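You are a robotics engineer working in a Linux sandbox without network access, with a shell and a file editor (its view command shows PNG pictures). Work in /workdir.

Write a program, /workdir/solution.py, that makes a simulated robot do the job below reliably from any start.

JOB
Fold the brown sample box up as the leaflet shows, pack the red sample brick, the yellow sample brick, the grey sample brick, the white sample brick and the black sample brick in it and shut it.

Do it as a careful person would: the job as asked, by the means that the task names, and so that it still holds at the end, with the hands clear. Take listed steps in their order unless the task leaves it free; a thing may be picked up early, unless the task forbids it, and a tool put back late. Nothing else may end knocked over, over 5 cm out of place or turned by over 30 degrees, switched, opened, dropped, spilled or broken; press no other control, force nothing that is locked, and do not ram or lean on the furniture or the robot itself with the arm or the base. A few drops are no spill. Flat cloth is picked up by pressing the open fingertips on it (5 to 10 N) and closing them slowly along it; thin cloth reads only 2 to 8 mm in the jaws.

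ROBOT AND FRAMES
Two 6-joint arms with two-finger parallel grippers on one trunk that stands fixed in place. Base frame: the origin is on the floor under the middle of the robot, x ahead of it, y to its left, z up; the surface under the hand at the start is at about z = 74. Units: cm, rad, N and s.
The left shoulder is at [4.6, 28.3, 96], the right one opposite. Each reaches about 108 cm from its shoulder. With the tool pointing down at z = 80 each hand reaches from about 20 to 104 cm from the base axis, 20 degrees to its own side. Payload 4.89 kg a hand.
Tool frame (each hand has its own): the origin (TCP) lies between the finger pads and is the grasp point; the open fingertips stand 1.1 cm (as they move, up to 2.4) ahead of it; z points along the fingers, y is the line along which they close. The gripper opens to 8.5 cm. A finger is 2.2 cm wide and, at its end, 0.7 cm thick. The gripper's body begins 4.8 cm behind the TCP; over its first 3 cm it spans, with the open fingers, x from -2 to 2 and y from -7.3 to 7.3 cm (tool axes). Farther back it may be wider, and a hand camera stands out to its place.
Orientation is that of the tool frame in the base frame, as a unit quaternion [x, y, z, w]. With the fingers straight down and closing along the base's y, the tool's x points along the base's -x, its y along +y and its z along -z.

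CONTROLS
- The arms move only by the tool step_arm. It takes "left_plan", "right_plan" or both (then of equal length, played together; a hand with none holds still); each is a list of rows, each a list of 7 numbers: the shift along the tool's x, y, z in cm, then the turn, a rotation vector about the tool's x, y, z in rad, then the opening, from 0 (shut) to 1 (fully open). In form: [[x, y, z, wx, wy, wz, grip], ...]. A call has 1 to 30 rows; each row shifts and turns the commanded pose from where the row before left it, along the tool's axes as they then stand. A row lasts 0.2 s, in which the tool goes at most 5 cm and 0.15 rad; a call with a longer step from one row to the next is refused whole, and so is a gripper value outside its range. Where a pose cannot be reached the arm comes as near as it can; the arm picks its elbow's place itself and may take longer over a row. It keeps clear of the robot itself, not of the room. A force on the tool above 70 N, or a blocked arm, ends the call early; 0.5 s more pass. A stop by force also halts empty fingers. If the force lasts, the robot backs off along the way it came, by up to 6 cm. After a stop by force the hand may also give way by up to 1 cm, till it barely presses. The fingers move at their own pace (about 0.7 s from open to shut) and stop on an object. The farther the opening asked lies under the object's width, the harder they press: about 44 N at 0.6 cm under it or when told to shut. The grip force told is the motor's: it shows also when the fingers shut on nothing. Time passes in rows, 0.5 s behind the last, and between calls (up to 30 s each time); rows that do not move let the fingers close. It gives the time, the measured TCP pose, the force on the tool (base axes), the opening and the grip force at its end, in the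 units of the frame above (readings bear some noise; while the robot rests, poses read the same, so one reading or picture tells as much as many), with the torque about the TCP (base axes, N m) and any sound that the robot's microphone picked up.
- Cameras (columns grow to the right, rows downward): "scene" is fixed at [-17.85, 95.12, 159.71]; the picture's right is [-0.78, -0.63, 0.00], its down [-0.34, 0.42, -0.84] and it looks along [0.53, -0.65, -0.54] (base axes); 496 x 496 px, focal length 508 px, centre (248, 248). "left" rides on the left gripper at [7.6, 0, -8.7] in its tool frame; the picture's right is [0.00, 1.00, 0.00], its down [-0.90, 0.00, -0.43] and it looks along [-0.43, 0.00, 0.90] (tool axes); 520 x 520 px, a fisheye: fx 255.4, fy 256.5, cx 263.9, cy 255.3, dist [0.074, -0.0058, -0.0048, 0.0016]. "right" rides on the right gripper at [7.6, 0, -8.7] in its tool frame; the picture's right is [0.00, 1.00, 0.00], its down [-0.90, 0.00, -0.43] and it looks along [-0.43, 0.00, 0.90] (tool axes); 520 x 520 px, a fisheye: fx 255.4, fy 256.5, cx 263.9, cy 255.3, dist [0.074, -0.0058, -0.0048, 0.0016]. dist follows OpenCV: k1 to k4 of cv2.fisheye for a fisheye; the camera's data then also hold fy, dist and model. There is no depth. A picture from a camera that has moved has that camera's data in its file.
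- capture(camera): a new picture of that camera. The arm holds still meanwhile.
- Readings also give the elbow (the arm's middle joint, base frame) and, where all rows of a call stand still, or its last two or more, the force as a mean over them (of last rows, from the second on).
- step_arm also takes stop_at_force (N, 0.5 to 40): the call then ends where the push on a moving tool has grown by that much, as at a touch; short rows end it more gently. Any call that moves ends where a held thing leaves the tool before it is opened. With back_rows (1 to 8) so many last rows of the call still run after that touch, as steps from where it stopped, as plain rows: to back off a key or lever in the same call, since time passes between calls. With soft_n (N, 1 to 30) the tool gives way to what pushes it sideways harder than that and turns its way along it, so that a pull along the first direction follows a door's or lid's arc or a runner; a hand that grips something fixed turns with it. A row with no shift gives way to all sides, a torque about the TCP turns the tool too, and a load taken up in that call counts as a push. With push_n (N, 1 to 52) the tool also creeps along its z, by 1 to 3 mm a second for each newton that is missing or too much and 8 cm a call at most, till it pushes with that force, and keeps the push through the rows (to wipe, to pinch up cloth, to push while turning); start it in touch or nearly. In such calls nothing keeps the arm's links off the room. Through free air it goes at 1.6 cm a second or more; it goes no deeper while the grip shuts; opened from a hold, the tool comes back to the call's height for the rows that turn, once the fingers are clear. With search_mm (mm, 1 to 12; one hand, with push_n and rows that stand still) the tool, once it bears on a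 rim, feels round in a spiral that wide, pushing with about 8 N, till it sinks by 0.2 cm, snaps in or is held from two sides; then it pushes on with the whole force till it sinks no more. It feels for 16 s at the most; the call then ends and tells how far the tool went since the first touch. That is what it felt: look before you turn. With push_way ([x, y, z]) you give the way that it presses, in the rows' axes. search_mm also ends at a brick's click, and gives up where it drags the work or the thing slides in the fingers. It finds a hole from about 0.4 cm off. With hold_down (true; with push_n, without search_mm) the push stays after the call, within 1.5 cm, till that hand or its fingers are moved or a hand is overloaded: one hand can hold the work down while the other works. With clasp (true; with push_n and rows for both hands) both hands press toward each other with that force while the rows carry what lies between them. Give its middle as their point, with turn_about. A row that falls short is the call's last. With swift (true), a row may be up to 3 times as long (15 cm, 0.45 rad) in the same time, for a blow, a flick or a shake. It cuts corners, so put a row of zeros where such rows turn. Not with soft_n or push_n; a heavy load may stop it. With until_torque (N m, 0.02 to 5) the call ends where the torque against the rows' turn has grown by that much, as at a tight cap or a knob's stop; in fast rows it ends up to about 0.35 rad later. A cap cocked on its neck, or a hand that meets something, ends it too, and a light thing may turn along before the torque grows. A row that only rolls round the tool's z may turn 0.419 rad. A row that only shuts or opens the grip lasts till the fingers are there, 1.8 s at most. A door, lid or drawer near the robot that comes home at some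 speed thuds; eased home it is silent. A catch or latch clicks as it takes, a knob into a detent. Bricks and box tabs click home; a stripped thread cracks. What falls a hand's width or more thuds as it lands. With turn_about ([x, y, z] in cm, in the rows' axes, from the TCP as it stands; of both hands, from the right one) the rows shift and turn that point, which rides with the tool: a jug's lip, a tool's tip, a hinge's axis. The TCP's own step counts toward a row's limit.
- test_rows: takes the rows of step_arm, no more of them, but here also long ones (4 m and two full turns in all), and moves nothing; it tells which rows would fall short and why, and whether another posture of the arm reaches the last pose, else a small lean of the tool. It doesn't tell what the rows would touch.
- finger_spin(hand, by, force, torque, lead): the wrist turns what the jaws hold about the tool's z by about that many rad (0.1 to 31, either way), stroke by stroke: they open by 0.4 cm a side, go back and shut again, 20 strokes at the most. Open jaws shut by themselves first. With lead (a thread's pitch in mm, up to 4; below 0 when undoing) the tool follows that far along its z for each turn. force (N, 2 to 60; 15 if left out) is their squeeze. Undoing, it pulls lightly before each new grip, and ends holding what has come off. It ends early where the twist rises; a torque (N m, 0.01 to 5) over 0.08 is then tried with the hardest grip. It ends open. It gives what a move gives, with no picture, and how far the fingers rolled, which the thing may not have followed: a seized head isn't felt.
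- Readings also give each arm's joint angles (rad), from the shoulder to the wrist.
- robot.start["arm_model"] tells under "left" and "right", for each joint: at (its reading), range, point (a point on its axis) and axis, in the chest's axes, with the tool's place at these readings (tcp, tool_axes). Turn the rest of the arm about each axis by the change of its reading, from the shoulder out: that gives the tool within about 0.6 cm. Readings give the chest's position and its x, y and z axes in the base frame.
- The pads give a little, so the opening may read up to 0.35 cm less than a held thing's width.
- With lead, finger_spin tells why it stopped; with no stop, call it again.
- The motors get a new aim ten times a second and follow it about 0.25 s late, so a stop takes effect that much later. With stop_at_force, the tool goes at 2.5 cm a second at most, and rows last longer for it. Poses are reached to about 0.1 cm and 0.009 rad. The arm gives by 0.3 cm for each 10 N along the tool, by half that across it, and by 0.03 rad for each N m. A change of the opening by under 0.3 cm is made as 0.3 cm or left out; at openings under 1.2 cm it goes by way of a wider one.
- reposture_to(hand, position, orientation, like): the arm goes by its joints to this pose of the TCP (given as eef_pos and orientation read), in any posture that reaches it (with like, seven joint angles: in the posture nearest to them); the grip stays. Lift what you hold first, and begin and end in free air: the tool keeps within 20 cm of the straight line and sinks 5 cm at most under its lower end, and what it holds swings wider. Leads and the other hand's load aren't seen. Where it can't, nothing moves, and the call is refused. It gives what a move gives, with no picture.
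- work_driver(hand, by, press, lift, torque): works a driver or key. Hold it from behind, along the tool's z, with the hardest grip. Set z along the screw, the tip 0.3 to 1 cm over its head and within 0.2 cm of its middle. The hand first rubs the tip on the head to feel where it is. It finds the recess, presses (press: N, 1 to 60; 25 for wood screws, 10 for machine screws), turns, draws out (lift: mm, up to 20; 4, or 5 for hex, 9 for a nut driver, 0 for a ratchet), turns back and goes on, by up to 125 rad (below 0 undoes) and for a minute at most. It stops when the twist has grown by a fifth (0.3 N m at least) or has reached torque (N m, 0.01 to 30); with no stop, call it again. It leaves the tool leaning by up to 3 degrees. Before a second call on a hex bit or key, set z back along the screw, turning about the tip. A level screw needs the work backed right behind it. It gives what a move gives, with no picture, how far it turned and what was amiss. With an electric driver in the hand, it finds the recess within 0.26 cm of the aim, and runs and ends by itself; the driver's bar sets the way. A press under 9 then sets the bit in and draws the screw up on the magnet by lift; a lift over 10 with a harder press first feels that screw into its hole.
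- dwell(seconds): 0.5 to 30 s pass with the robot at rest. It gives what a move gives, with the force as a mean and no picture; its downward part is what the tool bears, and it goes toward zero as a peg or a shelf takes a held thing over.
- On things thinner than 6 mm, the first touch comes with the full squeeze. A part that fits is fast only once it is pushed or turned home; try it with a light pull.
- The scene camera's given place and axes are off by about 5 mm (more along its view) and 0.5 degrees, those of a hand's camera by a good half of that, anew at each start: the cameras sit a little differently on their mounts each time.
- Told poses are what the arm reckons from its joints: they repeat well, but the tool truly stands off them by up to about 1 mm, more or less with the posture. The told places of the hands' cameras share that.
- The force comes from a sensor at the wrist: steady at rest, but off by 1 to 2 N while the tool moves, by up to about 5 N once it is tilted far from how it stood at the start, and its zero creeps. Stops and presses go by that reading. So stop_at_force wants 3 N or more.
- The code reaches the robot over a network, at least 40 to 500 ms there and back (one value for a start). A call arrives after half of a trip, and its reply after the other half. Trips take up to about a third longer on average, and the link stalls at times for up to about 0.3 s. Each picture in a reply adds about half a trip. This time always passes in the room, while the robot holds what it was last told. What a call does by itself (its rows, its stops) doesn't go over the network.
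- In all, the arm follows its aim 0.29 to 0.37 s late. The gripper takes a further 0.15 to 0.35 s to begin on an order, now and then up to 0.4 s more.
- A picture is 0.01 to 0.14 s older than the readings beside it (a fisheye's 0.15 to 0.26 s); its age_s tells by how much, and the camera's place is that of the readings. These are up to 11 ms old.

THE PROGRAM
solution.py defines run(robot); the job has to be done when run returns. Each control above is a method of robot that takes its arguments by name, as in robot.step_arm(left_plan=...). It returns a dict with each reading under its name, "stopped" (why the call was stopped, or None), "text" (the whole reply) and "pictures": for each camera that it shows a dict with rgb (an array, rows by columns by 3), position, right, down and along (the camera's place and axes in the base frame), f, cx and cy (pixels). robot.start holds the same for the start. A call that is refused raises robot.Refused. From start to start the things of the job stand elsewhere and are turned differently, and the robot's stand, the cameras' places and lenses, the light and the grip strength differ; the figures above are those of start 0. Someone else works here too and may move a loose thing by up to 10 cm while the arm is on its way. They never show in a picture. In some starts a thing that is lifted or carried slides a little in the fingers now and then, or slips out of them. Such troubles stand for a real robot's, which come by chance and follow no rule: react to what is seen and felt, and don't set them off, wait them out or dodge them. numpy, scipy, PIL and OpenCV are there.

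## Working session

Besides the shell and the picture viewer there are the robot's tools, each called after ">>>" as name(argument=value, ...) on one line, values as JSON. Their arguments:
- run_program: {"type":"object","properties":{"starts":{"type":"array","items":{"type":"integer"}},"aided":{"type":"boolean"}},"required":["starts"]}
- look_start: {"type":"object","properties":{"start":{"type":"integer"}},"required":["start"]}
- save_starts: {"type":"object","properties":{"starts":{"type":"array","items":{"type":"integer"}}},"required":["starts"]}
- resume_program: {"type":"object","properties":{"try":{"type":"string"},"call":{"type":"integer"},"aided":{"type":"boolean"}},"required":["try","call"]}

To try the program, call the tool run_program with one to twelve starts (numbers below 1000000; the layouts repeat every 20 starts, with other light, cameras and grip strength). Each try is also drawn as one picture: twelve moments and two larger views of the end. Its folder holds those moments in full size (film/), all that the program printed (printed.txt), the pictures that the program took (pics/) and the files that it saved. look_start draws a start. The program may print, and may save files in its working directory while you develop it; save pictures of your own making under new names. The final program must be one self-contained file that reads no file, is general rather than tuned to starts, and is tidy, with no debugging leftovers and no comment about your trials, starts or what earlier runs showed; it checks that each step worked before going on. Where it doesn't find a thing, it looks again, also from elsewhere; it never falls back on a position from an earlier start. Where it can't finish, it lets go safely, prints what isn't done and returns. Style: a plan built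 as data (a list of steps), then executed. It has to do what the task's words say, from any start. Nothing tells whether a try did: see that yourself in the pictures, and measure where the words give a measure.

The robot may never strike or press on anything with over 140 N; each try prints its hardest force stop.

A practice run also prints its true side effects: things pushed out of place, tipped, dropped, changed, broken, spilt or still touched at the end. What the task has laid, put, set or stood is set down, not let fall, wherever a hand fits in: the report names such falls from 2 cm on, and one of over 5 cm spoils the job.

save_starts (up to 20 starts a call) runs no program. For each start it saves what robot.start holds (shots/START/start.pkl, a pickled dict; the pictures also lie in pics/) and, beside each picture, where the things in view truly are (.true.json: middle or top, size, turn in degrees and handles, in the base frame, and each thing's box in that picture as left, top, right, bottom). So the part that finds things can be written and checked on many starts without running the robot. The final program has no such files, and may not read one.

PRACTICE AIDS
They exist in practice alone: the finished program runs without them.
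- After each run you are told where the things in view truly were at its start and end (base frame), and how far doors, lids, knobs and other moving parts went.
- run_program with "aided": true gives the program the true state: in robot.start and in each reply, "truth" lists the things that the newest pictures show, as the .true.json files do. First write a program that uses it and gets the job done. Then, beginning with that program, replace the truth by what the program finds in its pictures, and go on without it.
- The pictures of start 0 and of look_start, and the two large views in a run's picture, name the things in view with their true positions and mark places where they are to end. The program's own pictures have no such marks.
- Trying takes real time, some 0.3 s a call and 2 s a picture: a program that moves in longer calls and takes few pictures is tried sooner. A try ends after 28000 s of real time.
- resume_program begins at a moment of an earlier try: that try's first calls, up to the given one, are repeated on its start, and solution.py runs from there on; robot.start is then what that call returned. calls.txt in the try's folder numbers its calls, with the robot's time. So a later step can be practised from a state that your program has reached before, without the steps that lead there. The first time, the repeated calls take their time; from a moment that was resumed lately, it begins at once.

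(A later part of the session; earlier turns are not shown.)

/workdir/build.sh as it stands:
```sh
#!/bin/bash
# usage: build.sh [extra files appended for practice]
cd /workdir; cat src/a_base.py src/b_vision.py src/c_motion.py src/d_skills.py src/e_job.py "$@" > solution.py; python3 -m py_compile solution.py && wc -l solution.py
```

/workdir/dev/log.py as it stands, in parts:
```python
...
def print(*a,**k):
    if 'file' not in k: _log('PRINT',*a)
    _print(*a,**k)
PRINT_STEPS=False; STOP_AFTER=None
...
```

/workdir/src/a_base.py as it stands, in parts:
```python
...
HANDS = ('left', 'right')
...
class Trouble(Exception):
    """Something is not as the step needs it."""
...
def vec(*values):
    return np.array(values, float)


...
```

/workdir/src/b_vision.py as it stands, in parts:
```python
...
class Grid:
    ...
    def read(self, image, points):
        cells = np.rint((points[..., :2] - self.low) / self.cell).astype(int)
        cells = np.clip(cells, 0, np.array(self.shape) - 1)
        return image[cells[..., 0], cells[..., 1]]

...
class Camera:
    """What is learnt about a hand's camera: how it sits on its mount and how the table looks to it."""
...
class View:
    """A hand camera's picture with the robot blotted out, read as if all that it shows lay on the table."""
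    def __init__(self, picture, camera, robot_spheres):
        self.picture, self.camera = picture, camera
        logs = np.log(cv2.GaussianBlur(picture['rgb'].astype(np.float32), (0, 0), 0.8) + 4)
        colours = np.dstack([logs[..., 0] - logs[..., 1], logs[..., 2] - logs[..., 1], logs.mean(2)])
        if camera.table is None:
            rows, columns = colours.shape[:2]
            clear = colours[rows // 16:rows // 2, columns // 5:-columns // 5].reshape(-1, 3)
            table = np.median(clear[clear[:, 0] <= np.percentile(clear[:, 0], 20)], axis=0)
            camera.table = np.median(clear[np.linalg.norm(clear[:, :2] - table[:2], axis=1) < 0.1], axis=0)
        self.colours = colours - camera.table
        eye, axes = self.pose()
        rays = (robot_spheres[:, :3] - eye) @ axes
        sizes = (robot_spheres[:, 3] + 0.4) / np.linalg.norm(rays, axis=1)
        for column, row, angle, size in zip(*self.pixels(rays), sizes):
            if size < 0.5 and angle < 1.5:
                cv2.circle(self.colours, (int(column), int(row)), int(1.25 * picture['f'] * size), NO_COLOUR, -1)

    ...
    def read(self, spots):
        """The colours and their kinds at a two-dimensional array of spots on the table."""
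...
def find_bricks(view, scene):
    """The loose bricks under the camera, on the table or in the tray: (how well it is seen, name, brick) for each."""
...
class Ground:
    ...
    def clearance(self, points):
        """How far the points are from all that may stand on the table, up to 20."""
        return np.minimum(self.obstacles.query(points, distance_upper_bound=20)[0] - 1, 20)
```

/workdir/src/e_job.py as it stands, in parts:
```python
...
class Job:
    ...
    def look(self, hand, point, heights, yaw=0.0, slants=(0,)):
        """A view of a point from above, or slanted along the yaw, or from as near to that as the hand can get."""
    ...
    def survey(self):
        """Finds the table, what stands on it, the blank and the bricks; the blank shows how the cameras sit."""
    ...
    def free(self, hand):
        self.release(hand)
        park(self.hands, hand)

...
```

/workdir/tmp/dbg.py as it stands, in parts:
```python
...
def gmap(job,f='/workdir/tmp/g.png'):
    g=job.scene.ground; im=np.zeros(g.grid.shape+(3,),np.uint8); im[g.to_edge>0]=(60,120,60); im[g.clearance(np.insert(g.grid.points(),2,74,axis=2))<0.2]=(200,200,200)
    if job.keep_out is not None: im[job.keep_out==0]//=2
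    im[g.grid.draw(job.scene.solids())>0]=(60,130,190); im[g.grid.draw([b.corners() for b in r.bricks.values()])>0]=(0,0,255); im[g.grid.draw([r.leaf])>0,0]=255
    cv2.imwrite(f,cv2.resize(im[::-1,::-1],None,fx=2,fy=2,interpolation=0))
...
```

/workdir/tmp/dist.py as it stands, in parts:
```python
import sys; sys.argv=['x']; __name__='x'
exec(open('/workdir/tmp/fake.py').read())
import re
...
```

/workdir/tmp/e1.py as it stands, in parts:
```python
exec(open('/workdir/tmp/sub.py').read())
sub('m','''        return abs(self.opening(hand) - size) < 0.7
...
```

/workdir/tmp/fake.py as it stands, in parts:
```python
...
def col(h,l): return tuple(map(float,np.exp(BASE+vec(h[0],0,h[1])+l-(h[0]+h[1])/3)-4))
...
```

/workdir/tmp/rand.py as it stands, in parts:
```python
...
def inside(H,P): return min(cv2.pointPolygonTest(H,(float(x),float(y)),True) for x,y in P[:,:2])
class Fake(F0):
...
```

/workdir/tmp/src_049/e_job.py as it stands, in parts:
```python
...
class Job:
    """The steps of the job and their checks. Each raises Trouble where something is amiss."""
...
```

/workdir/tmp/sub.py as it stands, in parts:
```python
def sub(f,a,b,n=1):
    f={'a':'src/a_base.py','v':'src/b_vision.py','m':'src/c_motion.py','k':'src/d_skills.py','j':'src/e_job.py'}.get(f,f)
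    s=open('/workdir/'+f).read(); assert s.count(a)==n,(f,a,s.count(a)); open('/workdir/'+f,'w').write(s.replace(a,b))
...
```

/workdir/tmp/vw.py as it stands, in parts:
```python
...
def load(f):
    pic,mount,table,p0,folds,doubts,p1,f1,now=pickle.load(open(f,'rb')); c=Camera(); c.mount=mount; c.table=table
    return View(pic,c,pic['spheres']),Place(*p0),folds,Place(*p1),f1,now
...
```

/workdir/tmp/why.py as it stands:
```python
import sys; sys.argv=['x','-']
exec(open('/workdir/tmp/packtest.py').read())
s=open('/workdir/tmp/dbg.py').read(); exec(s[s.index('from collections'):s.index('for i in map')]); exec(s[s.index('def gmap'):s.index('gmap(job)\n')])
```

```bash
cd /workdir; cat tmp/sub.py; sed -n 1,200p tmp/fake.py; cat tmp/rand.py
```

```text
def sub(f,a,b,n=1):
    f={'a':'src/a_base.py','v':'src/b_vision.py','m':'src/c_motion.py','k':'src/d_skills.py','j':'src/e_job.py'}.get(f,f)
    s=open('/workdir/'+f).read(); assert s.count(a)==n,(f,a,s.count(a)); open('/workdir/'+f,'w').write(s.replace(a,b))
def cut(f,a,b,new):
    f={'a':'src/a_base.py','v':'src/b_vision.py','m':'src/c_motion.py','k':'src/d_skills.py','j':'src/e_job.py'}.get(f,f)
    s=open('/workdir/'+f).read(); assert s.count(a)==1,(a,s.count(a)); i=s.index(a); j=s.index(b,i+1) if b else len(s); open('/workdir/'+f,'w').write(s[:i]+new+s[j:])
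"""Offline dry run: kinematic fake robot + ray-cast pictures of the believed box, true bricks, leaflet and table."""
import sys,pickle,json,time,glob,traceback
G={}; exec(compile(''.join(open(f'/workdir/src/{f}.py').read() for f in 'a_base b_vision c_motion d_skills e_job'.split()),'solution.py','exec'),G); globals().update({k:v for k,v in G.items() if k[0]!='_'})
np.set_printoptions(precision=2,suppress=True,linewidth=200)
def truth(i):
    T={}
    for f in glob.glob(f'/workdir/shots/{i}/pics/*.true.json'):
        t=json.load(open(f)); T.update({x['name']:x for x in (t['things'] if isinstance(t,dict) else t)})
    return T
def table_of(s):
    vs=[View(s['pictures'][h],Camera(),np.zeros((0,4))) for h in HANDS]; g=Grid((60,0),vec(60,100),0.5)
    bare=np.any([v.read(g.points())[1]==GREEN for v in vs],axis=0).astype(np.uint8); bare=cv2.morphologyEx(bare,cv2.MORPH_OPEN,g.disc(2))
    (cx,cy),(a,b),t=cv2.minAreaRect(g.points()[bare>0].astype(np.float32))
    if abs(wrap(2*t))>90: a,b,t=b,a,t-90
    t=wrap(2*t)/2; far=Place(cx,cy,t).to_base(vec(a/2,0,0)); P=Place(far[0],far[1],t)
    return P.to_base(np.array([(-73,-b/2,0),(0,-b/2,0),(0,b/2,0),(-73,b/2,0)]))
BASE=np.log(vec(95,118,98)+4)
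def col(h,l): return tuple(map(float,np.exp(BASE+vec(h[0],0,h[1])+l-(h[0]+h[1])/3)-4))
COL={'table':col((0,0),0),'card':col(HUES[1],.23),'red':col(HUES[5],-.1),'yellow':col(HUES[4],.35),'grey':col((.2,.19),0),'white':col((.22,.08),.62),'black':col((.22,.15),-.6),'off':col((.25,.1),.2)}
LEAF={8:(82,47),9:(74,41),10:(80,47),11:(79,32),14:(85,31),15:(94,35),16:(86,34),18:(77,38)}
class Fake:
    class Refused(Exception): pass
    def __init__(s,i):
        s.start=pickle.load(open(f'/workdir/shots/{i}/start.pkl','rb')); T=truth(i); s.T=T; s.table=table_of(s.start)
        s.pose={h:Pose(vec(*s.start[h+'_eef_pos']),Rotation.from_quat(s.start[h+'_orientation']).as_matrix(),8.5) for h in HANDS}
        b=T['brown sample box']; s.box0=Place(*b['centre'][:2],b['yaw']); s.moved=False
        s.bricks={n:Brick(Place(*T[n+' sample brick']['centre'][:2],T[n+' sample brick']['yaw']),3,1.9) for n in BRICKS}
        L=T.get('leaflet') or dict(centre=LEAF.get(i,(82,42)),yaw=-90); s.leaf=Place(*L['centre'][:2],L['yaw']).to_base(np.array([(u,v,z) for u in (-21,21) for v,z in ((-9.65,0),(9.65,0),(0,26.5))]))
        s.across=0; s.held={}; s.clock=0; s.calls=0; s.pics=0; s.job=None; s.moves=0; s.low=99; s.arms={h:Arm(s.start['arm_model'][h],s.start) for h in HANDS}
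        s.leafpts=cKDTree(np.vstack([np.linspace(np.linspace(s.leaf[k],s.leaf[k+3],30),np.linspace(s.leaf[2],s.leaf[5],30),20).reshape(-1,3) for k in (0,1)]))
        s.start=dict(s.start,pictures={h:s.render(h) for h in HANDS})
    def reply(s,text=''):
        r={'stopped':None,'text':text,'clock':s.clock}
        for h,a in s.pose.items(): r.update({h+'_eef_pos':a.p,h+'_orientation':Rotation.from_matrix(a.R).as_quat(),h+'_opening':s.span-0.1 if h in s.held else a.width or (0.93 if s.job and s.job.holding.get(h)=='front' else 0.28),h+'_contact_force':[0,0,0],h+'_joint angles':np.insert(s.arms[h].inverse(a),2,0)})
        return r
    def step_arm(s,left_plan=None,right_plan=None,**kw):
        s.calls+=1
        for h,plan in (('left',left_plan),('right',right_plan)):
            if not plan: continue
            assert len(plan)<=30; s.clock+=0.2*len(plan)+0.8
            for r in plan:
                assert np.linalg.norm(r[:3])<=5 and np.linalg.norm(r[3:6])<=0.15 and 0<=r[6]<=1,r
                a=s.pose[h]; a=s.pose[h]=Pose(a.p+a.R@r[:3],a.R@Rotation.from_rotvec(r[3:6]).as_matrix(),r[6]*8.5)
                q=s.arms[h].inverse(a); assert q is not None and s.arms[h].slack(q)>-0.0,('joint',h,q)
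                sp=np.vstack([hand_spheres(a),s.arms[h].spheres(a,q)]); s.low=min(s.low,np.min(s.leafpts.query(sp[:,:3])[0]-sp[:,3]))
                if h in s.held:
                    s.bricks[s.held[h]]=Brick(Place(*a.p[:2],np.degrees(np.arctan2(a.R[1,1],a.R[0,1]))+90*(s.span<4)),3,1.9)
                    if a.width>s.span: del s.held[h]
                elif min(abs(a.width-5.2),abs(a.width-1.8))<0.01 and a.p[2]<79:
                    for n,b in s.bricks.items():
                        if np.linalg.norm(b.place.origin[:2]-a.p[:2])<1.4: s.held[h]=n; s.moves+=1; s.span=a.width+1.2; s.across+=s.span<4
        return s.reply('heard: click, click' if kw.get('push_n')==22 and kw['push_way'][2]>0.9 else '')
    def dwell(s,seconds): s.clock+=seconds; return s.reply()
    def render(s,h):
        a=s.pose[h]; p=dict(s.start['pictures'][h]); p.update(position=a.p+a.R@LENS,right=a.R@V,down=a.R@unit(vec(-.9016,0,-.4326)),along=a.R@unit(vec(-.4326,0,.9016)))
        if not hasattr(s,'ray'):
            q=np.dstack(np.indices((520,520))[::-1]).reshape(-1,1,2).astype(float); xy=(q[:,0]-(p['cx'],p['cy']))/(p['f'],p['fy']); td=np.linalg.norm(xy,axis=1)+1e-9
            t=np.linspace(0,1.4,500); th=np.interp(td,t*np.polyval([*p['dist'][::-1],1],t*t),t); s.ray=np.column_stack([xy/td[:,None]*np.sin(th)[:,None],np.cos(th)])
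        p['rgb']=np.zeros((520,520,3),np.uint8); v=View(p,Camera(),np.zeros((0,4))); g=Grid(p['position'],90,0.1); im=np.zeros(g.shape+(3,),np.uint8); im[:]=COL['off']
        def draw(P,c): cv2.fillConvexPoly(im,cv2.convexHull(np.rint((np.clip(v.cast(P),-500,500)-g.low)[:,::-1]/g.cell*16).astype(np.int32)),COL[c],shift=4)
        draw(s.table,'table'); sc=s.job.scene if s.job else None
        if sc and sc.folds and any(f>30 for f in sc.folds.values()): s.moved=True
        for P in (sc.solids() if s.moved else box_solids(s.box0,{})): draw(P,'card')
        if not(sc and sc.folds.get('lid',0)>50):
            for n,b in s.bricks.items(): draw(b.corners(),n)
        draw(s.leaf,'white')
        d=s.ray@np.column_stack([p['right'],p['down'],p['along']]).T; ok=d[:,2]<-0.05; Q=(p['position'][:2]+d[:,:2]*((TABLE-p['position'][2])/np.minimum(d[:,2],-0.05))[:,None]-g.low)/g.cell
        Q=Q.reshape(520,520,2).astype(np.float32); rgb=cv2.remap(im,Q[...,1],Q[...,0],cv2.INTER_LINEAR); rgb[~ok.reshape(520,520)]=0
        for poly in ([(185,295),(120,350),(30,480),(180,520),(175,350)],[(350,295),(415,350),(505,480),(355,520),(360,350)],[(170,420),(370,420),(370,520),(170,520)]): cv2.fillPoly(rgb,[np.array(poly)],(25,24,25))
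        p['rgb']=rgb; return p
    def capture(s,camera): s.pics+=1; return dict(s.reply(),pictures={camera:s.render(camera)})
_carry=carry
def carry2(hands,hand,places):
    if not isinstance(hands,Rehearsal):
        r=hands.robot; r.near=min(getattr(r,'near',99),min(r.leafpts.query(surface(box_solids(p,hands.scene.folds),3))[0].min() for p in places))
    return _carry(hands,hand,places)
G['carry']=carry2
_slide=slide_blank
def slide2(hands,hand,v,jaws,shift):
    _slide(hands,hand,v,jaws,shift)
    if not isinstance(hands,Rehearsal):
        r=hands.robot; r.box0=r.box0.locate(Place(*(0.6*shift)[:2],3)); r.desc=getattr(r,'desc','')+' SLID'
slide2.__name__='slide_blank'; G['slide_blank']=slide2
def dry(i,verbose=False):
    r=Fake(i); job=r.job=Job(r); t0=time.time(); info=[]
    for st in PLAN:
        t1=time.time()
        try:
            st.action(job,*st.arguments)
            if st.check: st.check(job,*st.arguments)
        except Exception as e:
            print(i,'FAIL',st.name,repr(e)); tb=traceback.extract_tb(e.__traceback__); print('   ',[(f.name,f.lineno) for f in tb][1:]); pickle.dump(1,open('/dev/null','wb')); return r,job
        b=job.scene.box
        if 'bring' in st.name or 'wing' in st.name: info.append(f'({b.x:.0f},{b.y:.0f},{b.yaw:.0f})')
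        if verbose: print(st.name,f'{r.clock:.0f}s cpu {time.time()-t1:.1f}')
    print(i,'ok',job.start_options,*info,f'aside {r.moves-5}/{r.across} leaf {r.low:.1f} box-leaf {r.near:.1f} sim {r.clock:.0f}s calls {r.calls} pics {r.pics} cpu {time.time()-t0:.0f}'); return r,job
if __name__=='__main__':
    for i in map(int,sys.argv[1:]): dry(i,len(sys.argv)==2)
"""Dry runs on made-up layouts, drawn in the table's frame like the real ones (a little wider)."""
import sys; ARGS=sys.argv[1:]
exec(open('/workdir/tmp/why.py').read())
F0=Fake
def poly(P): return cv2.convexHull(P[:,:2].astype(np.float32))
def inside(H,P): return min(cv2.pointPolygonTest(H,(float(x),float(y)),True) for x,y in P[:,:2])
class Fake(F0):
    def __init__(s,seed):
        rng=np.random.default_rng(seed); F0.__init__(s,seed%20); tb=s.table
        far=(tb[1]+tb[2])/2; w=np.linalg.norm(tb[2]-tb[1])/2; F=Place(rng.uniform(92,114),rng.uniform(-15,12),rng.uniform(-2,2))
        s.table=F.to_base(np.array([(-73,-w,0),(0,-w,0),(0,w,0),(-73,w,0)])); T=poly(s.table)
        while True:
            s.L=F.locate(Place(rng.uniform(-26-8*(seed>=5000),-10-8*(seed>=5000)),rng.uniform(32-3*(seed>=5000),47),rng.uniform(-105,-75)))
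            s.leaf=s.L.to_base(np.array([(u,v,z) for u in (-21,21) for v,z in ((-9.65,0),(9.65,0),(0,26.5))]))
            if inside(T,s.leaf)<-1.5: continue
            k=rng.random(); k=k if seed<5000 else 0.35+0.65*k; yaw=rng.uniform(-125,-60) if k<.45 else rng.uniform(55,120) if k<.7 else rng.uniform(-180,180)
            mid=F.to_base(vec(rng.uniform(-60,-27),rng.uniform(-7,10),0))
            if not 40-2*(seed>=5000)<mid[0]<78+4*(seed>=5000): continue
            s.box0=Place(*(mid-turn(Z,yaw)@V*6)[:2],yaw); P=surface(box_solids(s.box0,{}))
            if inside(T,P)<-1 or max(cv2.pointPolygonTest(poly(s.leaf),(float(x),float(y)),True) for x,y in P[:,:2])>-0.5: continue
            s.bricks={}
            for n in BRICKS:
                for _ in range(200):
                    p=F.locate(Place(rng.uniform(-69,-22),rng.uniform(-38,5) if n in BRICKS[:3] else rng.uniform(12,43),rng.uniform(0,180))); b=Brick(p,3,1.9); Q=surface([b.corners()])
                    if 26<p.x<84 and inside(T,Q)>1 and cdist(Q[:,:2],P[:,:2]).min()>2 and inside(poly(P),p.origin[None])<0 and all(o.place.distance(p)>8 for o in s.bricks.values()) and max(cv2.pointPolygonTest(poly(s.leaf),(float(x),float(y)),True) for x,y in Q[:,:2])<-3: s.bricks[n]=b; break
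            if len(s.bricks)==5: break
        s.leafpts=cKDTree(np.vstack([np.linspace(np.linspace(s.leaf[k],s.leaf[k+3],30),np.linspace(s.leaf[2],s.leaf[5],30),20).reshape(-1,3) for k in (0,1)]))
        s.start=dict(s.start,pictures={h:s.render(h) for h in HANDS}); s.near=99
        s.desc=f'far{F.x:.0f} box({s.box0.x:.0f},{s.box0.y:.0f},{s.box0.yaw:.0f}) leaf({s.L.x:.0f},{s.L.y:.0f},{s.L.yaw:.0f})'
def one(seed):
    r,job=dry(seed); print('      ',r.desc,flush=True); return r,job
for seed in (range(int(ARGS[0]),int(ARGS[1])) if len(ARGS)==2 else map(int,ARGS[1:])): one(seed)
```

```bash
cd /workdir; pkill -f rand.py; sleep 1; (OMP_NUM_THREADS=1 python3 tmp/fake.py 0 1 2 3 4 5 6 7 8 9 > tmp/r1.txt 2>&1; OMP_NUM_THREADS=1 python3 tmp/rand.py x 2086 5067 >> tmp/r1.txt 2>&1) & (OMP_NUM_THREADS=1 python3 tmp/fake.py 10 11 12 13 14 15 16 17 18 19 > tmp/r2.txt 2>&1;  OMP_NUM_THREADS=1 python3 tmp/rand.py x 2119 2001 >> tmp/r2.txt 2>&1) & wait; cat tmp/r1.txt tmp/r2.txt | cut -c1-220
```

```text
0 ok (1, 'left', 0, 40, 1) (51,-2,-90) (55,0,-180) (47,-11,-150) aside 2/0 leaf 4.5 box-leaf 4.9 sim 987s calls 504 pics 57 cpu 40
1 ok (1, 'right', 0, 0, 1) (51,2,-90) (55,0,-180) (47,-11,-150) aside 4/0 leaf 4.9 box-leaf 11.4 sim 1065s calls 537 pics 60 cpu 43
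2 ok (1, 'left', 0, 0, -1) (51,2,-90) (55,0,-180) (53,-11,-150) aside 1/0 leaf 4.1 box-leaf 4.2 sim 976s calls 490 pics 56 cpu 32
3 ok (1, 'left', 0, 0, -1) (51,-10,-90) (55,0,-180) (47,-11,-150) aside 3/0 leaf 4.5 box-leaf 8.4 sim 1010s calls 516 pics 58 cpu 33
4 ok (1, 'left', 0, 0, -1) (51,2,-90) (55,0,-180) (47,-11,-150) aside 2/0 leaf 7.9 box-leaf 6.6 sim 1003s calls 508 pics 57 cpu 33
5 ok (1, 'left', 0, 0, 1) (51,-2,-90) (55,0,180) (47,-11,-150) aside 3/0 leaf 3.8 box-leaf 4.7 sim 1049s calls 522 pics 58 cpu 32
6 ok (1, 'left', 0, 0, 1) (51,2,-90) (55,0,-180) (47,-11,-150) aside 2/0 leaf 11.8 box-leaf 5.9 sim 1011s calls 506 pics 57 cpu 31
7 ok (-1, 'right', 0, 40, 1) (51,-30,-114) (51,-6,180) (47,-11,-150) aside 3/0 leaf 2.7 box-leaf 5.1 sim 1048s calls 531 pics 58 cpu 52
8 ok (1, 'left', 0, 0, 1) (51,-2,-90) (55,0,-180) (47,-11,-150) aside 3/0 leaf 8.9 box-leaf 15.0 sim 1012s calls 518 pics 58 cpu 31
9 ok (1, 'left', 0, 0, -1) (51,-6,-90) (55,0,-180) (47,-11,-150) aside 2/0 leaf 5.2 box-leaf 5.5 sim 994s calls 502 pics 57 cpu 33
2086 FAIL fold one side wall up Trouble('the blank does not stay where it was seen')
    [('fold_first_side', 1681)]
       far94 box(67,-16,88) leaf(68,23,-101) SLID SLID SLID SLID
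5067 FAIL find the blank and the bricks Trouble('the black brick is not to be seen')
    [('check_bricks', 1503), ('find_brick', 1610), ('search_for', 1473)]
       far114 box(55,7,174) leaf(95,43,-84)
10 ok (1, 'left', 0, 0, 1) (51,2,-90) (55,0,-180) (47,-11,-150) aside 4/0 leaf 7.0 box-leaf 4.3 sim 1053s calls 535 pics 59 cpu 37
11 ok (1, 'left', 0, 0, -1) (51,-6,-90) (55,0,-180) (47,-11,-150) aside 3/0 leaf 4.8 box-leaf 1.8 sim 1053s calls 536 pics 59 cpu 52
12 ok (-1, 'right', 0, 0, 1) (51,-2,-90) (55,0,-180) (47,-11,-150) aside 0/0 leaf 4.9 box-leaf 7.0 sim 952s calls 475 pics 55 cpu 30
13 ok (1, 'left', 0, 0, 1) (51,2,-90) (55,0,180) (47,-11,-150) aside 2/0 leaf 7.2 box-leaf 10.2 sim 994s calls 505 pics 57 cpu 31
14 ok (-1, 'left', 0, 0, 1) (55,-22,-90) (55,0,-180) (47,-11,-150) aside 2/0 leaf 10.9 box-leaf 4.0 sim 999s calls 502 pics 57 cpu 33
15 ok (1, 'right', 0, 0, 1) (51,-6,-90) (55,0,180) (47,-11,-150) aside 5/0 leaf 7.9 box-leaf 4.2 sim 1071s calls 545 pics 60 cpu 31
16 ok (1, 'left', 0, 0, 1) (51,-6,-90) (55,0,-180) (47,-11,-150) aside 2/0 leaf 7.2 box-leaf 6.2 sim 1000s calls 504 pics 57 cpu 31
17 ok (-1, 'left', 0, 40, 1) (51,-2,-90) (55,0,-180) (47,-11,-150) aside 3/0 leaf 9.2 box-leaf 5.1 sim 1039s calls 526 pics 58 cpu 39
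18 ok (-1, 'left', 0, 0, 1) (51,-2,-90) (55,0,-180) (47,-11,-150) aside 3/1 leaf 3.8 box-leaf 5.5 sim 1042s calls 522 pics 58 cpu 47
19 ok (1, 'left', 0, 0, 1) (51,2,-90) (55,0,-180) (47,-11,-150) aside 3/0 leaf 8.5 box-leaf 8.0 sim 1017s calls 518 pics 58 cpu 33
2119 ok (-1, 'left', 0, 0, -1) (51,-10,-90) (55,0,-180) (47,-11,-150) aside 3/1 leaf 7.5 box-leaf 6.5 sim 1019s calls 518 pics 58 cpu 52
       far95 box(72,-9,93) leaf(81,35,-77)
2001 ok (1, 'right', 0, 0, 1) (51,-2,-90) (55,0,-180) (47,-11,-150) aside 2/0 leaf 7.5 box-leaf 4.0 sim 1007s calls 501 pics 57 cpu 53
       far101 box(68,-4,90) leaf(88,34,-91)
```

```bash
cd /workdir; cat tmp/g1.py; cat tmp/why.py; (OMP_NUM_THREADS=1 timeout 500 python3 tmp/g1.py 2086 > tmp/o1.txt 2>&1 &) ; OMP_NUM_THREADS=1 timeout 500 python3 tmp/g1.py 5067 > tmp/o2.txt 2>&1; sleep 45; tail -30 tmp/o1.txt | cut -c1-200; tail -30 tmp/o2.txt | cut -c1-200
```

```text
import sys; A=sys.argv[1:]; sys.argv=['x']
exec(open('/workdir/tmp/rand.py').read())
_sa=Fake.step_arm; LOW=[99,None]
def sa(s,**k):
    r=_sa(s,**k)
    if s.low<LOW[0]:
        h='left'; a=s.pose[h]; sp=np.vstack([hand_spheres(a),s.arms[h].spheres(a,s.arms[h].inverse(a))]); d=s.leafpts.query(sp[:,:3])[0]-sp[:,3]; i=d.argmin()
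        LOW[:]=s.low,([f.name for f in traceback.extract_stack() if f.filename=='solution.py'],list(k),tip_of(a),'now',round(d[i],1),part(i),sp[i],s.job.scene.ground.clearance(sp[i:i+1,:3])-sp[i,3])
    return r
Fake.step_arm=sa
r,job=one(int(A[0])); print(*WHY.most_common(6),LAST,LOW,{h:tip_of(a) for h,a in job.hands.aims.items()},sep="\n"); print({n:(round(b.place.x),round(b.place.y),round(b.place.yaw)) for n,b in job.scene.bricks.items()}, job.work_place and (job.work_place.x,job.work_place.y,job.work_place.yaw))
gmap(job,f'/workdir/tmp/g_{A[0]}.png')
import sys; sys.argv=['x','-']
exec(open('/workdir/tmp/packtest.py').read())
s=open('/workdir/tmp/dbg.py').read(); exec(s[s.index('from collections'):s.index('for i in map')]); exec(s[s.index('def gmap'):s.index('gmap(job)\n')])
5067 FAIL find the blank and the bricks Trouble('the black brick is not to be seen')
    [('check_bricks', 1503), ('find_brick', 1610), ('search_for', 1473)]
       far114 box(55,7,174) leaf(95,43,-84)
{}
[np.float64(18.56119688903516), (['check_bricks', 'find_brick', 'search_for', 'look', 'hover', 'reach', 'play', 'call'], ['left_plan'], array([ 75.6 ,  42.  , 104.19]), 'now', np.float64(18.6), 'fing'
{'left': array([ 44.  ,  40.  , 107.99]), 'right': array([ 75.6 , -42.  , 104.19])}
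{'white': (73, 33, 30), 'red': (81, -14, 60), 'yellow': (80, 3, 27), 'grey': (65, -25, 132)} None
```

```bash
cd /workdir; sleep 100; tail -30 tmp/o1.txt | cut -c1-250; cat > tmp/g3.py <<'E'
import sys; A=sys.argv[1:]; sys.argv=['x']
exec(open('/workdir/tmp/rand.py').read())
r=Fake(int(A[0])); print(r.desc,{n:(round(b.place.x),round(b.place.y),round(b.place.yaw)) for n,b in r.bricks.items()}); print(r.leaf, r.table)
E
python3 tmp/g3.py 5067; python3 tmp/g3.py 2086; pgrep -f g1.py
```

```text
2086 FAIL fold one side wall up Trouble('the blank does not stay where it was seen')
    [('fold_first_side', 1681)]
       far94 box(67,-16,88) leaf(68,23,-101) SLID SLID SLID SLID
{'ground': ('left', array([ 60.2, -27.3,  77. ]), np.float64(-1.4), 'w1'), 'arms': ('right', array([ 50.6, -34.7,  83.8]), np.float64(-0.4), 'cam', 'body'), 'joint6': ('right', array([ 58. , -26.6, 106. ]), np.float64(-0.7)), 'joint3': ('right', arra
[np.float64(0.4755910782869073), (['survey', 'rise', 'play', 'call'], ['left_plan'], array([ 68.63,  37.7 , 108.  ]), 'now', np.float64(7.6), 'fing', array([ 69.17,  33.1 , 108.55,   0.55]), array([6.]))]
{'left': array([ 44.  ,  40.  , 107.99]), 'right': array([ 55.45, -23.83,  94.19])}
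{'grey': (46, -38, 103), 'red': (72, -49, 53), 'white': (33, 21, 133), 'black': (29, 29, 90), 'yellow': (38, -47, 54)} None
far114 box(55,7,174) leaf(95,43,-84) {'red': (81, -14, 58), 'yellow': (80, 3, 26), 'grey': (65, -25, 132), 'white': (73, 34, 31), 'black': (47, 48, 28)}
[[ 83.71  62.77  74.  ]
 [102.92  64.69  74.  ]
 [ 93.31  63.73 100.5 ]
 [ 87.88  20.98  74.  ]
 [107.08  22.89  74.  ]
 [ 97.48  21.94 100.5 ]] [[ 39.23 -57.43  74.  ]
 [112.21 -59.26  74.  ]
 [115.49  71.2   74.  ]
 [ 42.51  73.03  74.  ]]
far94 box(67,-16,88) leaf(68,23,-101) {'red': (72, -49, 51), 'yellow': (33, -33, 55), 'grey': (46, -38, 103), 'white': (33, 21, 134), 'black': (29, 29, 90)}
[[ 62.68  45.68  74.  ]
 [ 81.64  42.06  74.  ]
 [ 72.16  43.87 100.5 ]
 [ 54.81   4.42  74.  ]
 [ 73.77   0.81  74.  ]
 [ 64.29   2.61 100.5 ]] [[ 21.85 -83.41  74.  ]
 [ 94.85 -82.35  74.  ]
 [ 92.81  57.64  74.  ]
 [ 19.81  56.58  74.  ]]
```

```bash
cd /workdir; cat > tmp/g4.py <<'E'
import sys; A=sys.argv[1:]; sys.argv=['x']
exec(open('/workdir/tmp/rand.py').read())
r=Fake(5067); job=r.job=Job(r); job.survey()
v=job.look('left',(42,42),(40,48))
print([(round(a,2),n,round(b.place.x),round(b.place.y)) for a,n,b in find_bricks(v,job.scene)])
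p=vec(47,48,74); print(job.scene.ground.inside(p),job.scene.ground.clearance(p))
cv2.imwrite('tmp/g4.png',v.picture['rgb'][...,::-1]); gmap(job,'/workdir/tmp/g4m.png')
E
OMP_NUM_THREADS=1 python3 tmp/g4.py
```

```text
[]
45.347294 3.5276925690687087
```

View /workdir/tmp/g_2086.png

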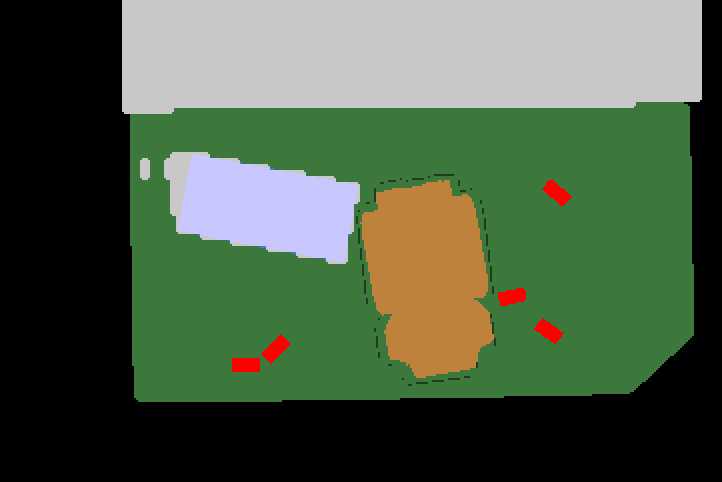

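View /workdir/tmp/g4m.png

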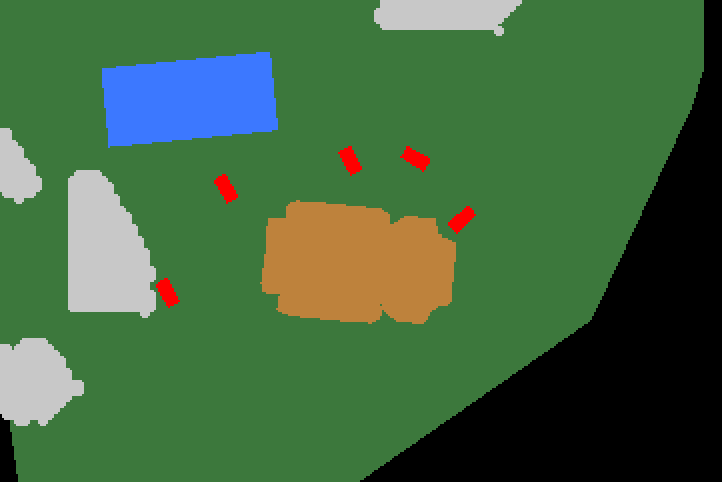

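View /workdir/tmp/g4.png

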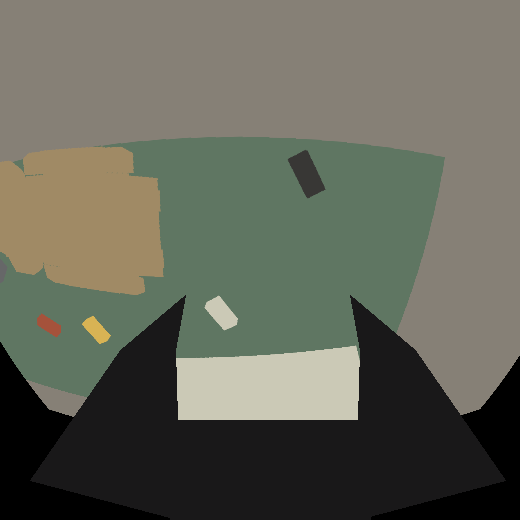

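```bash
cd /workdir; ls shots | wc -l; cat > tmp/g5.py <<'E'
import sys; sys.argv=['x']
exec(open('/workdir/tmp/fake.py').read().replace("if __name__=='__main__'","if 0"))
import os
for i in sorted(map(int,os.listdir('shots'))):
    s=pickle.load(open(f'/workdir/shots/{i}/start.pkl','rb')); out=[]
    for h in HANDS:
        c=Camera(); v=View(s['pictures'][h],c,np.zeros((0,4))); col=v.colours; R,C=col.shape[:2]
        clear=col[R//16:R//2,C//5:-C//5].reshape(-1,3)
        out.append(f"{h} eef {np.round(s[h+'_eef_pos'])} green {np.mean(np.linalg.norm(clear[:,:2],axis=1)<0.1):.2f} table {c.table} p1 {np.percentile(clear[:,0],[1,3,10])}")
    print(i,*out)
E
python3 tmp/g5.py | cut -c1-230
```

```text
31
0 left eef [ 57.  23. 106.] green 0.81 table [-0.16 -0.2   4.91] p1 [-0.02 -0.02 -0.01] right eef [ 55. -24. 104.] green 0.79 table [-0.09 -0.24  4.76] p1 [-0.03 -0.02 -0.02]
1 left eef [ 69.  24. 103.] green 0.67 table [-0.29 -0.17  4.6 ] p1 [-0.03 -0.03 -0.02] right eef [ 63. -24.  98.] green 0.75 table [-0.17 -0.23  4.68] p1 [-0.03 -0.02 -0.01]
2 left eef [ 70.  31. 101.] green 0.73 table [-0.19 -0.2   4.81] p1 [-0.03 -0.02 -0.01] right eef [ 58. -29. 108.] green 0.68 table [-0.14 -0.24  4.65] p1 [-0.02 -0.02 -0.01]
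3 left eef [65. 23. 98.] green 0.60 table [-0.21 -0.13  4.55] p1 [-0.03 -0.02 -0.01] right eef [ 56. -26. 105.] green 0.64 table [-0.18 -0.15  4.59] p1 [-0.03 -0.02 -0.01]
4 left eef [ 60.  36. 107.] green 0.73 table [-0.1  -0.25  5.04] p1 [-0.03 -0.03 -0.02] right eef [ 67. -17. 102.] green 0.77 table [-0.2  -0.21  4.72] p1 [-0.04 -0.03 -0.02]
5 left eef [53. 28. 98.] green 0.66 table [-0.25 -0.14  4.59] p1 [-0.03 -0.02 -0.01] right eef [ 64. -30.  98.] green 0.91 table [-0.19 -0.15  4.4 ] p1 [-0.03 -0.02 -0.02]
6 left eef [69. 38. 97.] green 0.97 table [-0.2  -0.15  4.88] p1 [-0.03 -0.02 -0.02] right eef [ 52. -20. 103.] green 0.63 table [-0.17 -0.16  4.9 ] p1 [-0.02 -0.02 -0.01]
7 left eef [ 56.   5. 105.] green 0.49 table [-0.18 -0.17  4.83] p1 [-0.03 -0.02 -0.01] right eef [ 53. -56. 106.] green 0.85 table [-0.17 -0.19  4.69] p1 [-0.03 -0.03 -0.02]
8 left eef [ 59.  21. 100.] green 0.64 table [-0.31 -0.1   4.92] p1 [-0.03 -0.02 -0.01] right eef [ 63. -31.  99.] green 0.85 table [-0.22 -0.17  4.74] p1 [-0.03 -0.02 -0.01]
9 left eef [ 54.  16. 100.] green 0.58 table [-0.12 -0.24  4.69] p1 [-0.03 -0.02 -0.01] right eef [ 53. -19. 107.] green 0.69 table [-0.17 -0.19  4.71] p1 [-0.02 -0.02 -0.01]
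10 left eef [ 58.  23. 107.] green 0.68 table [-0.33 -0.12  4.69] p1 [-0.03 -0.02 -0.01] right eef [ 53. -20. 103.] green 0.78 table [-0.11 -0.22  4.59] p1 [-0.02 -0.02 -0.01]
11 left eef [ 55.  11. 107.] green 0.49 table [-0.21 -0.19  4.87] p1 [-0.02 -0.02 -0.01] right eef [ 57. -29.  98.] green 0.75 table [-0.19 -0.23  4.66] p1 [-0.03 -0.02 -0.02]
12 left eef [ 60.  21. 103.] green 0.66 table [-0.18 -0.2   4.67] p1 [-0.02 -0.02 -0.01] right eef [ 65. -31. 108.] green 0.75 table [-0.23 -0.17  4.52] p1 [-0.03 -0.02 -0.02]
13 left eef [ 54.  34. 100.] green 0.72 table [-0.15 -0.18  4.89] p1 [-0.03 -0.02 -0.01] right eef [ 54. -14. 102.] green 0.65 table [-0.15 -0.26  4.83] p1 [-0.02 -0.02 -0.01]
14 left eef [ 56.   7. 103.] green 0.53 table [-0.16 -0.24  4.67] p1 [-0.03 -0.02 -0.01] right eef [ 54. -45. 104.] green 0.62 table [-0.1  -0.26  4.59] p1 [-0.03 -0.02 -0.01]
15 left eef [54. 15. 98.] green 0.54 table [-0.17 -0.26  4.78] p1 [-0.03 -0.02 -0.01] right eef [ 71. -39. 100.] green 0.93 table [-0.14 -0.25  4.43] p1 [-0.04 -0.03 -0.02]
16 left eef [63.  9. 98.] green 0.45 table [-0.16 -0.24  4.93] p1 [-0.02 -0.02 -0.01] right eef [ 69. -38.  98.] green 0.83 table [-0.12 -0.26  4.65] p1 [-0.03 -0.02 -0.02]
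17 left eef [ 61.  29. 104.] green 0.79 table [-0.17 -0.21  4.81] p1 [-0.02 -0.02 -0.01] right eef [ 65. -24. 100.] green 0.74 table [-0.18 -0.23  4.66] p1 [-0.03 -0.02 -0.01]
18 left eef [59. 12. 98.] green 0.43 table [-0.1 -0.3  4.9] p1 [-0.02 -0.02 -0.01] right eef [ 65. -45. 102.] green 0.88 table [-0.18 -0.25  4.59] p1 [-0.03 -0.03 -0.02]
19 left eef [ 66.  41. 103.] green 0.75 table [-0.22 -0.14  4.98] p1 [-0.03 -0.03 -0.02] right eef [ 59. -14. 101.] green 0.66 table [-0.22 -0.15  4.79] p1 [-0.03 -0.02 -0.02]
23 left eef [ 55.  23. 101.] green 0.76 table [-0.19 -0.22  4.81] p1 [-0.03 -0.02 -0.01] right eef [ 66. -31. 104.] green 0.76 table [-0.19 -0.21  4.65] p1 [-0.03 -0.02 -0.02]
43 left eef [ 65.  27. 103.] green 0.60 table [-0.18 -0.22  4.37] p1 [-0.03 -0.02 -0.01] right eef [ 67. -38. 106.] green 0.87 table [-0.15 -0.22  4.46] p1 [-0.03 -0.03 -0.02]
63 left eef [ 64.  17. 100.] green 0.49 table [-0.12 -0.26  4.92] p1 [-0.02 -0.02 -0.01] right eef [ 66. -31. 102.] green 0.76 table [-0.11 -0.27  4.65] p1 [-0.03 -0.02 -0.01]
83 left eef [ 68.  21. 101.] green 0.47 table [-0.19 -0.15  4.8 ] p1 [-0.02 -0.02 -0.01] right eef [ 59. -33. 100.] green 0.80 table [-0.27 -0.12  4.65] p1 [-0.03 -0.02 -0.01]
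103 left eef [ 54.  14. 100.] green 0.56 table [-0.28 -0.14  4.91] p1 [-0.03 -0.02 -0.01] right eef [ 57. -27. 106.] green 0.66 table [-0.19 -0.19  4.66] p1 [-0.03 -0.02 -0.01]
123 left eef [ 56.  23. 101.] green 0.72 table [-0.22 -0.17  4.66] p1 [-0.03 -0.02 -0.01] right eef [ 61. -37. 102.] green 0.87 table [-0.21 -0.17  4.56] p1 [-0.03 -0.03 -0.02]
143 left eef [ 58.  18. 102.] green 0.59 table [-0.19 -0.24  4.64] p1 [-0.02 -0.02 -0.01] right eef [ 69. -40. 101.] green 0.95 table [-0.19 -0.23  4.62] p1 [-0.04 -0.03 -0.02]
163 left eef [ 54.  14. 103.] green 0.56 table [-0.14 -0.24  5.03] p1 [-0.03 -0.02 -0.01] right eef [ 66. -33.  99.] green 0.81 table [-0.24 -0.22  4.69] p1 [-0.03 -0.02 -0.02]
183 left eef [68. 28. 99.] green 0.59 table [-0.22 -0.15  4.8 ] p1 [-0.03 -0.02 -0.01] right eef [ 53. -28. 103.] green 0.73 table [-0.2  -0.17  4.82] p1 [-0.02 -0.02 -0.01]
203 left eef [ 66.  22. 100.] green 0.53 table [-0.22 -0.17  4.81] p1 [-0.02 -0.02 -0.01] right eef [ 53. -32. 102.] green 0.80 table [-0.19 -0.18  4.59] p1 [-0.03 -0.02 -0.01]
223 left eef [ 53.  18. 104.] green 0.67 table [-0.17 -0.23  4.72] p1 [-0.03 -0.02 -0.01] right eef [ 54. -25.  99.] green 0.65 table [-0.24 -0.19  4.55] p1 [-0.03 -0.03 -0.02]
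```

```bash
cd /workdir; python3 tmp/g5.py > tmp/a.txt; python3 - <<'E'
exec(open('/workdir/tmp/sub.py').read())
sub('v','np.percentile(clear[:, 0], 20)','np.percentile(clear[:, 0], 6)')
E
python3 tmp/g5.py > tmp/b.txt; diff tmp/a.txt tmp/b.txt | cut -c1-220 | head -12; OMP_NUM_THREADS=1 python3 tmp/rand.py x 5067 7 | cut -c1-200
```

```text
5067 ok (1, 'right', 0, 0, 1) (51,2,-90) (55,0,-180) (53,-11,-150) aside 3/0 leaf 8.4 box-leaf 13.6 sim 1041s calls 519 pics 58 cpu 37
       far114 box(55,7,174) leaf(95,43,-84)
7 ok (1, 'left', 0, 0, 1) (51,2,-90) (55,0,-180) (47,-11,-150) aside 2/0 leaf 15.8 box-leaf 17.4 sim 997s calls 504 pics 57 cpu 35
       far106 box(61,5,-115) leaf(92,50,-74)
```

```bash
cd /workdir; cat dev/log.py dev/snap.py dev/x.py dev/resume.py; ls runs | tail -20; ls runs/048_start37 | head -20
```

```text
# ===== practice-only logging =====
import time as _time, traceback as _tb, pickle as _pk
np.set_printoptions(precision=2, suppress=True, linewidth=220)
SHORT={'right side':'Rs','left side':'Ls','right front ear':'RFe','left front ear':'LFe','right back ear':'RBe','left back ear':'LBe','front wall':'Fw','wall top':'Wt','inner wall':'Iw','back wall':'Bw','lid':'Lid','left lid wing':'Lw','right lid wing':'Rw','lid flap':'Fl','left wing':'Lw','right wing':'Rw','flap':'Fl'}
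class _L:
    f=None; job=None; T={}; now={}; n=0; clock=0; t0=_time.time(); pic=0; fit=None; mis=None
def _log(*a):
    if _L.f is None: _L.f=open('log.txt','w')
    print(f'[{_L.n} {_L.clock:.0f}s]',*a,file=_L.f,flush=True)
def _angles(T): return ' '.join(f"{SHORT[n[17:]]}={t['now']:.0f}" for n,t in sorted(T.items()) if n[17:] in SHORT and abs(t.get('now',0))>0.5)
def _where():
    st=[f for f in _tb.extract_stack() if f.name not in ('play','move','push','press','_where','call','<module>','run','_run','attempt','perform','grip','shift','_see','wrapped') and 'solution' in f.filename]
    return '>'.join(f.name for f in st[-3:])+(f':{st[-1].lineno}' if st else '')
def _module():
    import sys,types
    m=types.ModuleType(__name__); m.__dict__.update(globals()); sys.modules[__name__]=m
class _Robot:
    def __init__(s,r): _module(); s.r=r; s.start=r.start; s.Refused=r.Refused; s.note(r.start)
    def note(s,r):
        _L.clock=r.get('clock',_L.clock)
        if r.get('truth'): _L.now={t['name']:t for t in r['truth']}; _L.T.update(_L.now)
    def __getattr__(s,name):
        def call(**k):
            _L.n+=1
            r=getattr(s.r,name)(**k); s.note(r); job=_L.job; out=''
            if name=='capture': _L.pic+=1; _log('capture',k['camera'],_L.pic,_where()); return r
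            for h in HANDS:
                if h+'_plan' in k or name=='dwell' and h in job.holding:
                    at=Pose(vec(*r[h+'_eef_pos']),Rotation.from_quat(r[h+'_orientation']).as_matrix(),r[h+'_opening']); P=job.scene.box or ROOM
                    out+=f" {h[0]}:{P.from_base(tip_of(at))} F{(P.axes.T@vec(*r[h+'_contact_force'])).round(0)} w{at.width:.2f} r{len(k.get(h+'_plan',[]))}"
            txt=' | '.join(l[:160] for l in r['text'].split('\n') if not l.startswith(('left_','right_','chest','clock','left joints','right joints')))
            _log(_where(),out,*[f'{a}={b:.0f}' for a,b in k.items() if a in('push_n','stop_at_force','seconds')],txt)
            return r
        return call
def _boxerr(place):
    b=_L.now.get('brown sample box')
    return f"err({place.from_base(vec(*b['centre']))[:2]},{wrap(b['yaw']-place.yaw):.1f},t{b['tilt']})" if b else ''
_fit,_mis=fit_box,misfit
def fit_box(views,place,folds,doubts,cameras=()):
    r=_fit(views,place,folds,doubts,cameras)
    _log('  FIT',f'({r[0].x:.2f},{r[0].y:.2f},{r[0].yaw:.1f}) moved({place.from_base(r[0].origin)[:2]},{wrap(r[0].yaw-place.yaw):.1f})',_boxerr(r[0]),f'agree {r[2]:.0f}',' '.join(f'{SHORT[n]}={a:.0f}' for n,a in sorted(r[1].items()) if abs(a)>1.5),'| TRUE',_angles(_L.now),*[c.mount for c in cameras])
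    if len(views)>1: _pk.dump(([(dict(v.picture),np.packbits(v.colours[...,0]>8),list(_L.job.cameras.values()).index(v.camera),v.camera.table) for v in views],_L.T),open(f'cal_{_L.n:03d}.pkl','wb'))
    else:
        v=views[0]; _pk.dump((dict(v.picture,spheres=_L.job.hands.spheres()),v.camera.mount,v.camera.table,(place.x,place.y,place.yaw),folds,doubts,(r[0].x,r[0].y,r[0].yaw),r[1],_L.now),open(f'fit_{_L.n:03d}.pkl','wb'))
    return r
def misfit(view,solids,g):
    r=_mis(view,solids,g); _log('  MISFIT',f'{r:.1f}'); return r
_nb=Job.note_bricks
def note_bricks(self,views):
    r=_nb(self,views); out=[]
    for n,b in r.items():
        t=_L.T.get(n+' sample brick')
        out.append(f"{n}({b.place.x:.1f},{b.place.y:.1f},{b.place.yaw:.0f},h{b.height})"+(f"err({b.place.from_base(vec(*t['centre']))[:2]},{wrap(2*(t['yaw']-b.place.yaw))/2:.0f})" if t else ''))
    if out: _log('  BRICKS',*out)
    return r
Job.note_bricks=note_bricks
_attempt=attempt
def attempt(job,step,*a,**k):
    _L.job=job; _log('=====',step.name)
    try: ok=_attempt(job,step,*a,**k)
    except Exception: _log(_tb.format_exc()); raise
    b=job.scene.box
    if PRINT_STEPS and _L.T: job.robot.capture(camera='scene')
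    if not ok or PRINT_STEPS: print(f"{_L.n} {_L.clock:.0f}s {step.name[:26]}: {'ok' if ok else 'FAILED'}",b and f'({b.x:.0f},{b.y:.0f},{b.yaw:.0f})',_angles(_L.now))
    try: _pk.dump({k:v for k,v in job.__dict__.items() if k not in('robot','hands','scene','cameras')}|{'scene':job.scene.__dict__,'aims':job.hands.aims,'heard':job.hands.clicks,'cameras':job.cameras,'next':PLAN.index(step)+1,'arm_model':job.robot.start['arm_model'],'chest':{k:job.robot.start[k] for k in ('chest position','chest axes')}},open(f'state_{PLAN.index(step):02d}_{_L.n}.pkl','wb'))
    except Exception as e: _log('no state',e)
    return ok and step.name!=STOP_AFTER
_print=print
def print(*a,**k):
    if 'file' not in k: _log('PRINT',*a)
    _print(*a,**k)
PRINT_STEPS=False; STOP_AFTER=None
_run=run
def run(robot):
    _run(_Robot(robot)); print(f'{_L.n} calls, {_L.clock:.0f} s, real {_time.time()-_L.t0:.0f} s;',_angles(_L.T))

def snap(job,tag,*cams):
    for c in cams or ('scene',): job.robot.capture(camera=c)
    r=job.hands.reading
    print(tag,_angles(_L.now),_boxerr(job.scene.box),*[f"{h[0]}:{job.hands.felt_tip(h)} F{(job.scene.box.axes.T@vec(*r[h+'_contact_force'])).round(1)} w{r[h+'_opening']}" for h in HANDS])
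def here(job,box,holding,left,right,**folds):
    job.scene.box=Place(*box); job.holding=holding; job.scene.folds.update({k.replace('_',' '):v for k,v in folds.items()})
    job.hands.aims={h:opened(job.hands.measured(h),w) for h,w in zip(HANDS,(left,right))}
STATE='/workdir/runs/048_start37/state_00_64.pkl'
def EXPERIMENT(job):
    hands=job.hands; hand='right'; sc=job.scene
    for n,(dx,dy,dt),lean in ((5,(0,-5,0),0),(10,(4,4,10),0),(20,(-4,-3,-10),0),(10,(-3,3,0),25)):
        at=pose(vec(0,5,0.25),turn(V,lean)@frame(-Z,V),OPEN)
        opts=[pose(vec(0,5,0.25),turn(V,lean*s)@frame(-Z,f*V),OPEN) for s in (1,-1) for f in (1,-1)]
        def go(h,at): h.reach(hand,shifted(at,0.6*Z))
        at=hands.choose(go,[(a,) for a in opts])[0]; go(hands,at)
        hands.press(hand,-n*Z,6)
        at=hands.aim(hand); b=sc.box; goal=Place(b.x+dx,b.y+dy,b.yaw+dt)
        poses=[hands.to_box(hands.to_base(at,p)) for p in way(b,goal,dt)]
        hands.push(hand,-n*Z,poses,step=0.8)
        sc.box=goal; snap(job,f'{n} {dx,dy,dt}','right'); hands.rise(hand,8); job.see(hand); print('   seen',sc.box.x-b.x,sc.box.y-b.y,sc.box.yaw-b.yaw)

def run(robot):
    r=_Robot(robot); st=MAKE_STATE(r) if 'MAKE_STATE' in globals() else _pk.load(open(STATE,'rb'))
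    r.start=dict(robot.start,arm_model=st.pop('arm_model'),**st.pop('chest')); job=Job(r); _L.job=job
    job.scene.__dict__.update(st.pop('scene')); job.hands.aims=st.pop('aims'); job.hands.clicks=st.pop('heard'); k=st.pop('next'); job.__dict__.update(st)
    _L.n=int(STATE.split('_')[-1][:-4])
    if 'EXPERIMENT' in globals(): return EXPERIMENT(job)
    for step in PLAN[k:]:
        if not attempt(job,step): break
    print(f'{_L.n} calls, {_L.clock:.0f} s, real {_time.time()-_L.t0:.0f} s;',_angles(_L.T))
048_start27
048_start31
048_start32
048_start34
048_start35
048_start37
049_start300
049_start305
049_start306
049_start308
049_start309
049_start310
049_start313
049_start316
049_start318
049_start319
050_start306
051_start306
052_start306
053_start37
cal_044.pkl
cal_064.pkl
calls.txt
film
film.png
fit_130.pkl
fit_138.pkl
fit_159.pkl
fit_170.pkl
fit_184.pkl
fit_191.pkl
fit_199.pkl
fit_218.pkl
fit_229.pkl
fit_237.pkl
fit_250.pkl
fit_263.pkl
fit_275.pkl
fit_283.pkl
fit_296.pkl
```

```bash
cd /workdir; cat > dev/force.py <<'E'

_ps=Job.plan_start; _cnt=[0]
def plan_start(self):
    _cnt[0]+=1
    if _cnt[0]==1:
        for hand in HANDS: self.free(hand)
        raise Trouble('forced')
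    return _ps(self)
Job.plan_start=plan_start
STOP_AFTER='bring the blank in front of the robot'; PRINT_STEPS=True
E
./build.sh dev/log.py dev/force.py
```

```text
1979 solution.py
```

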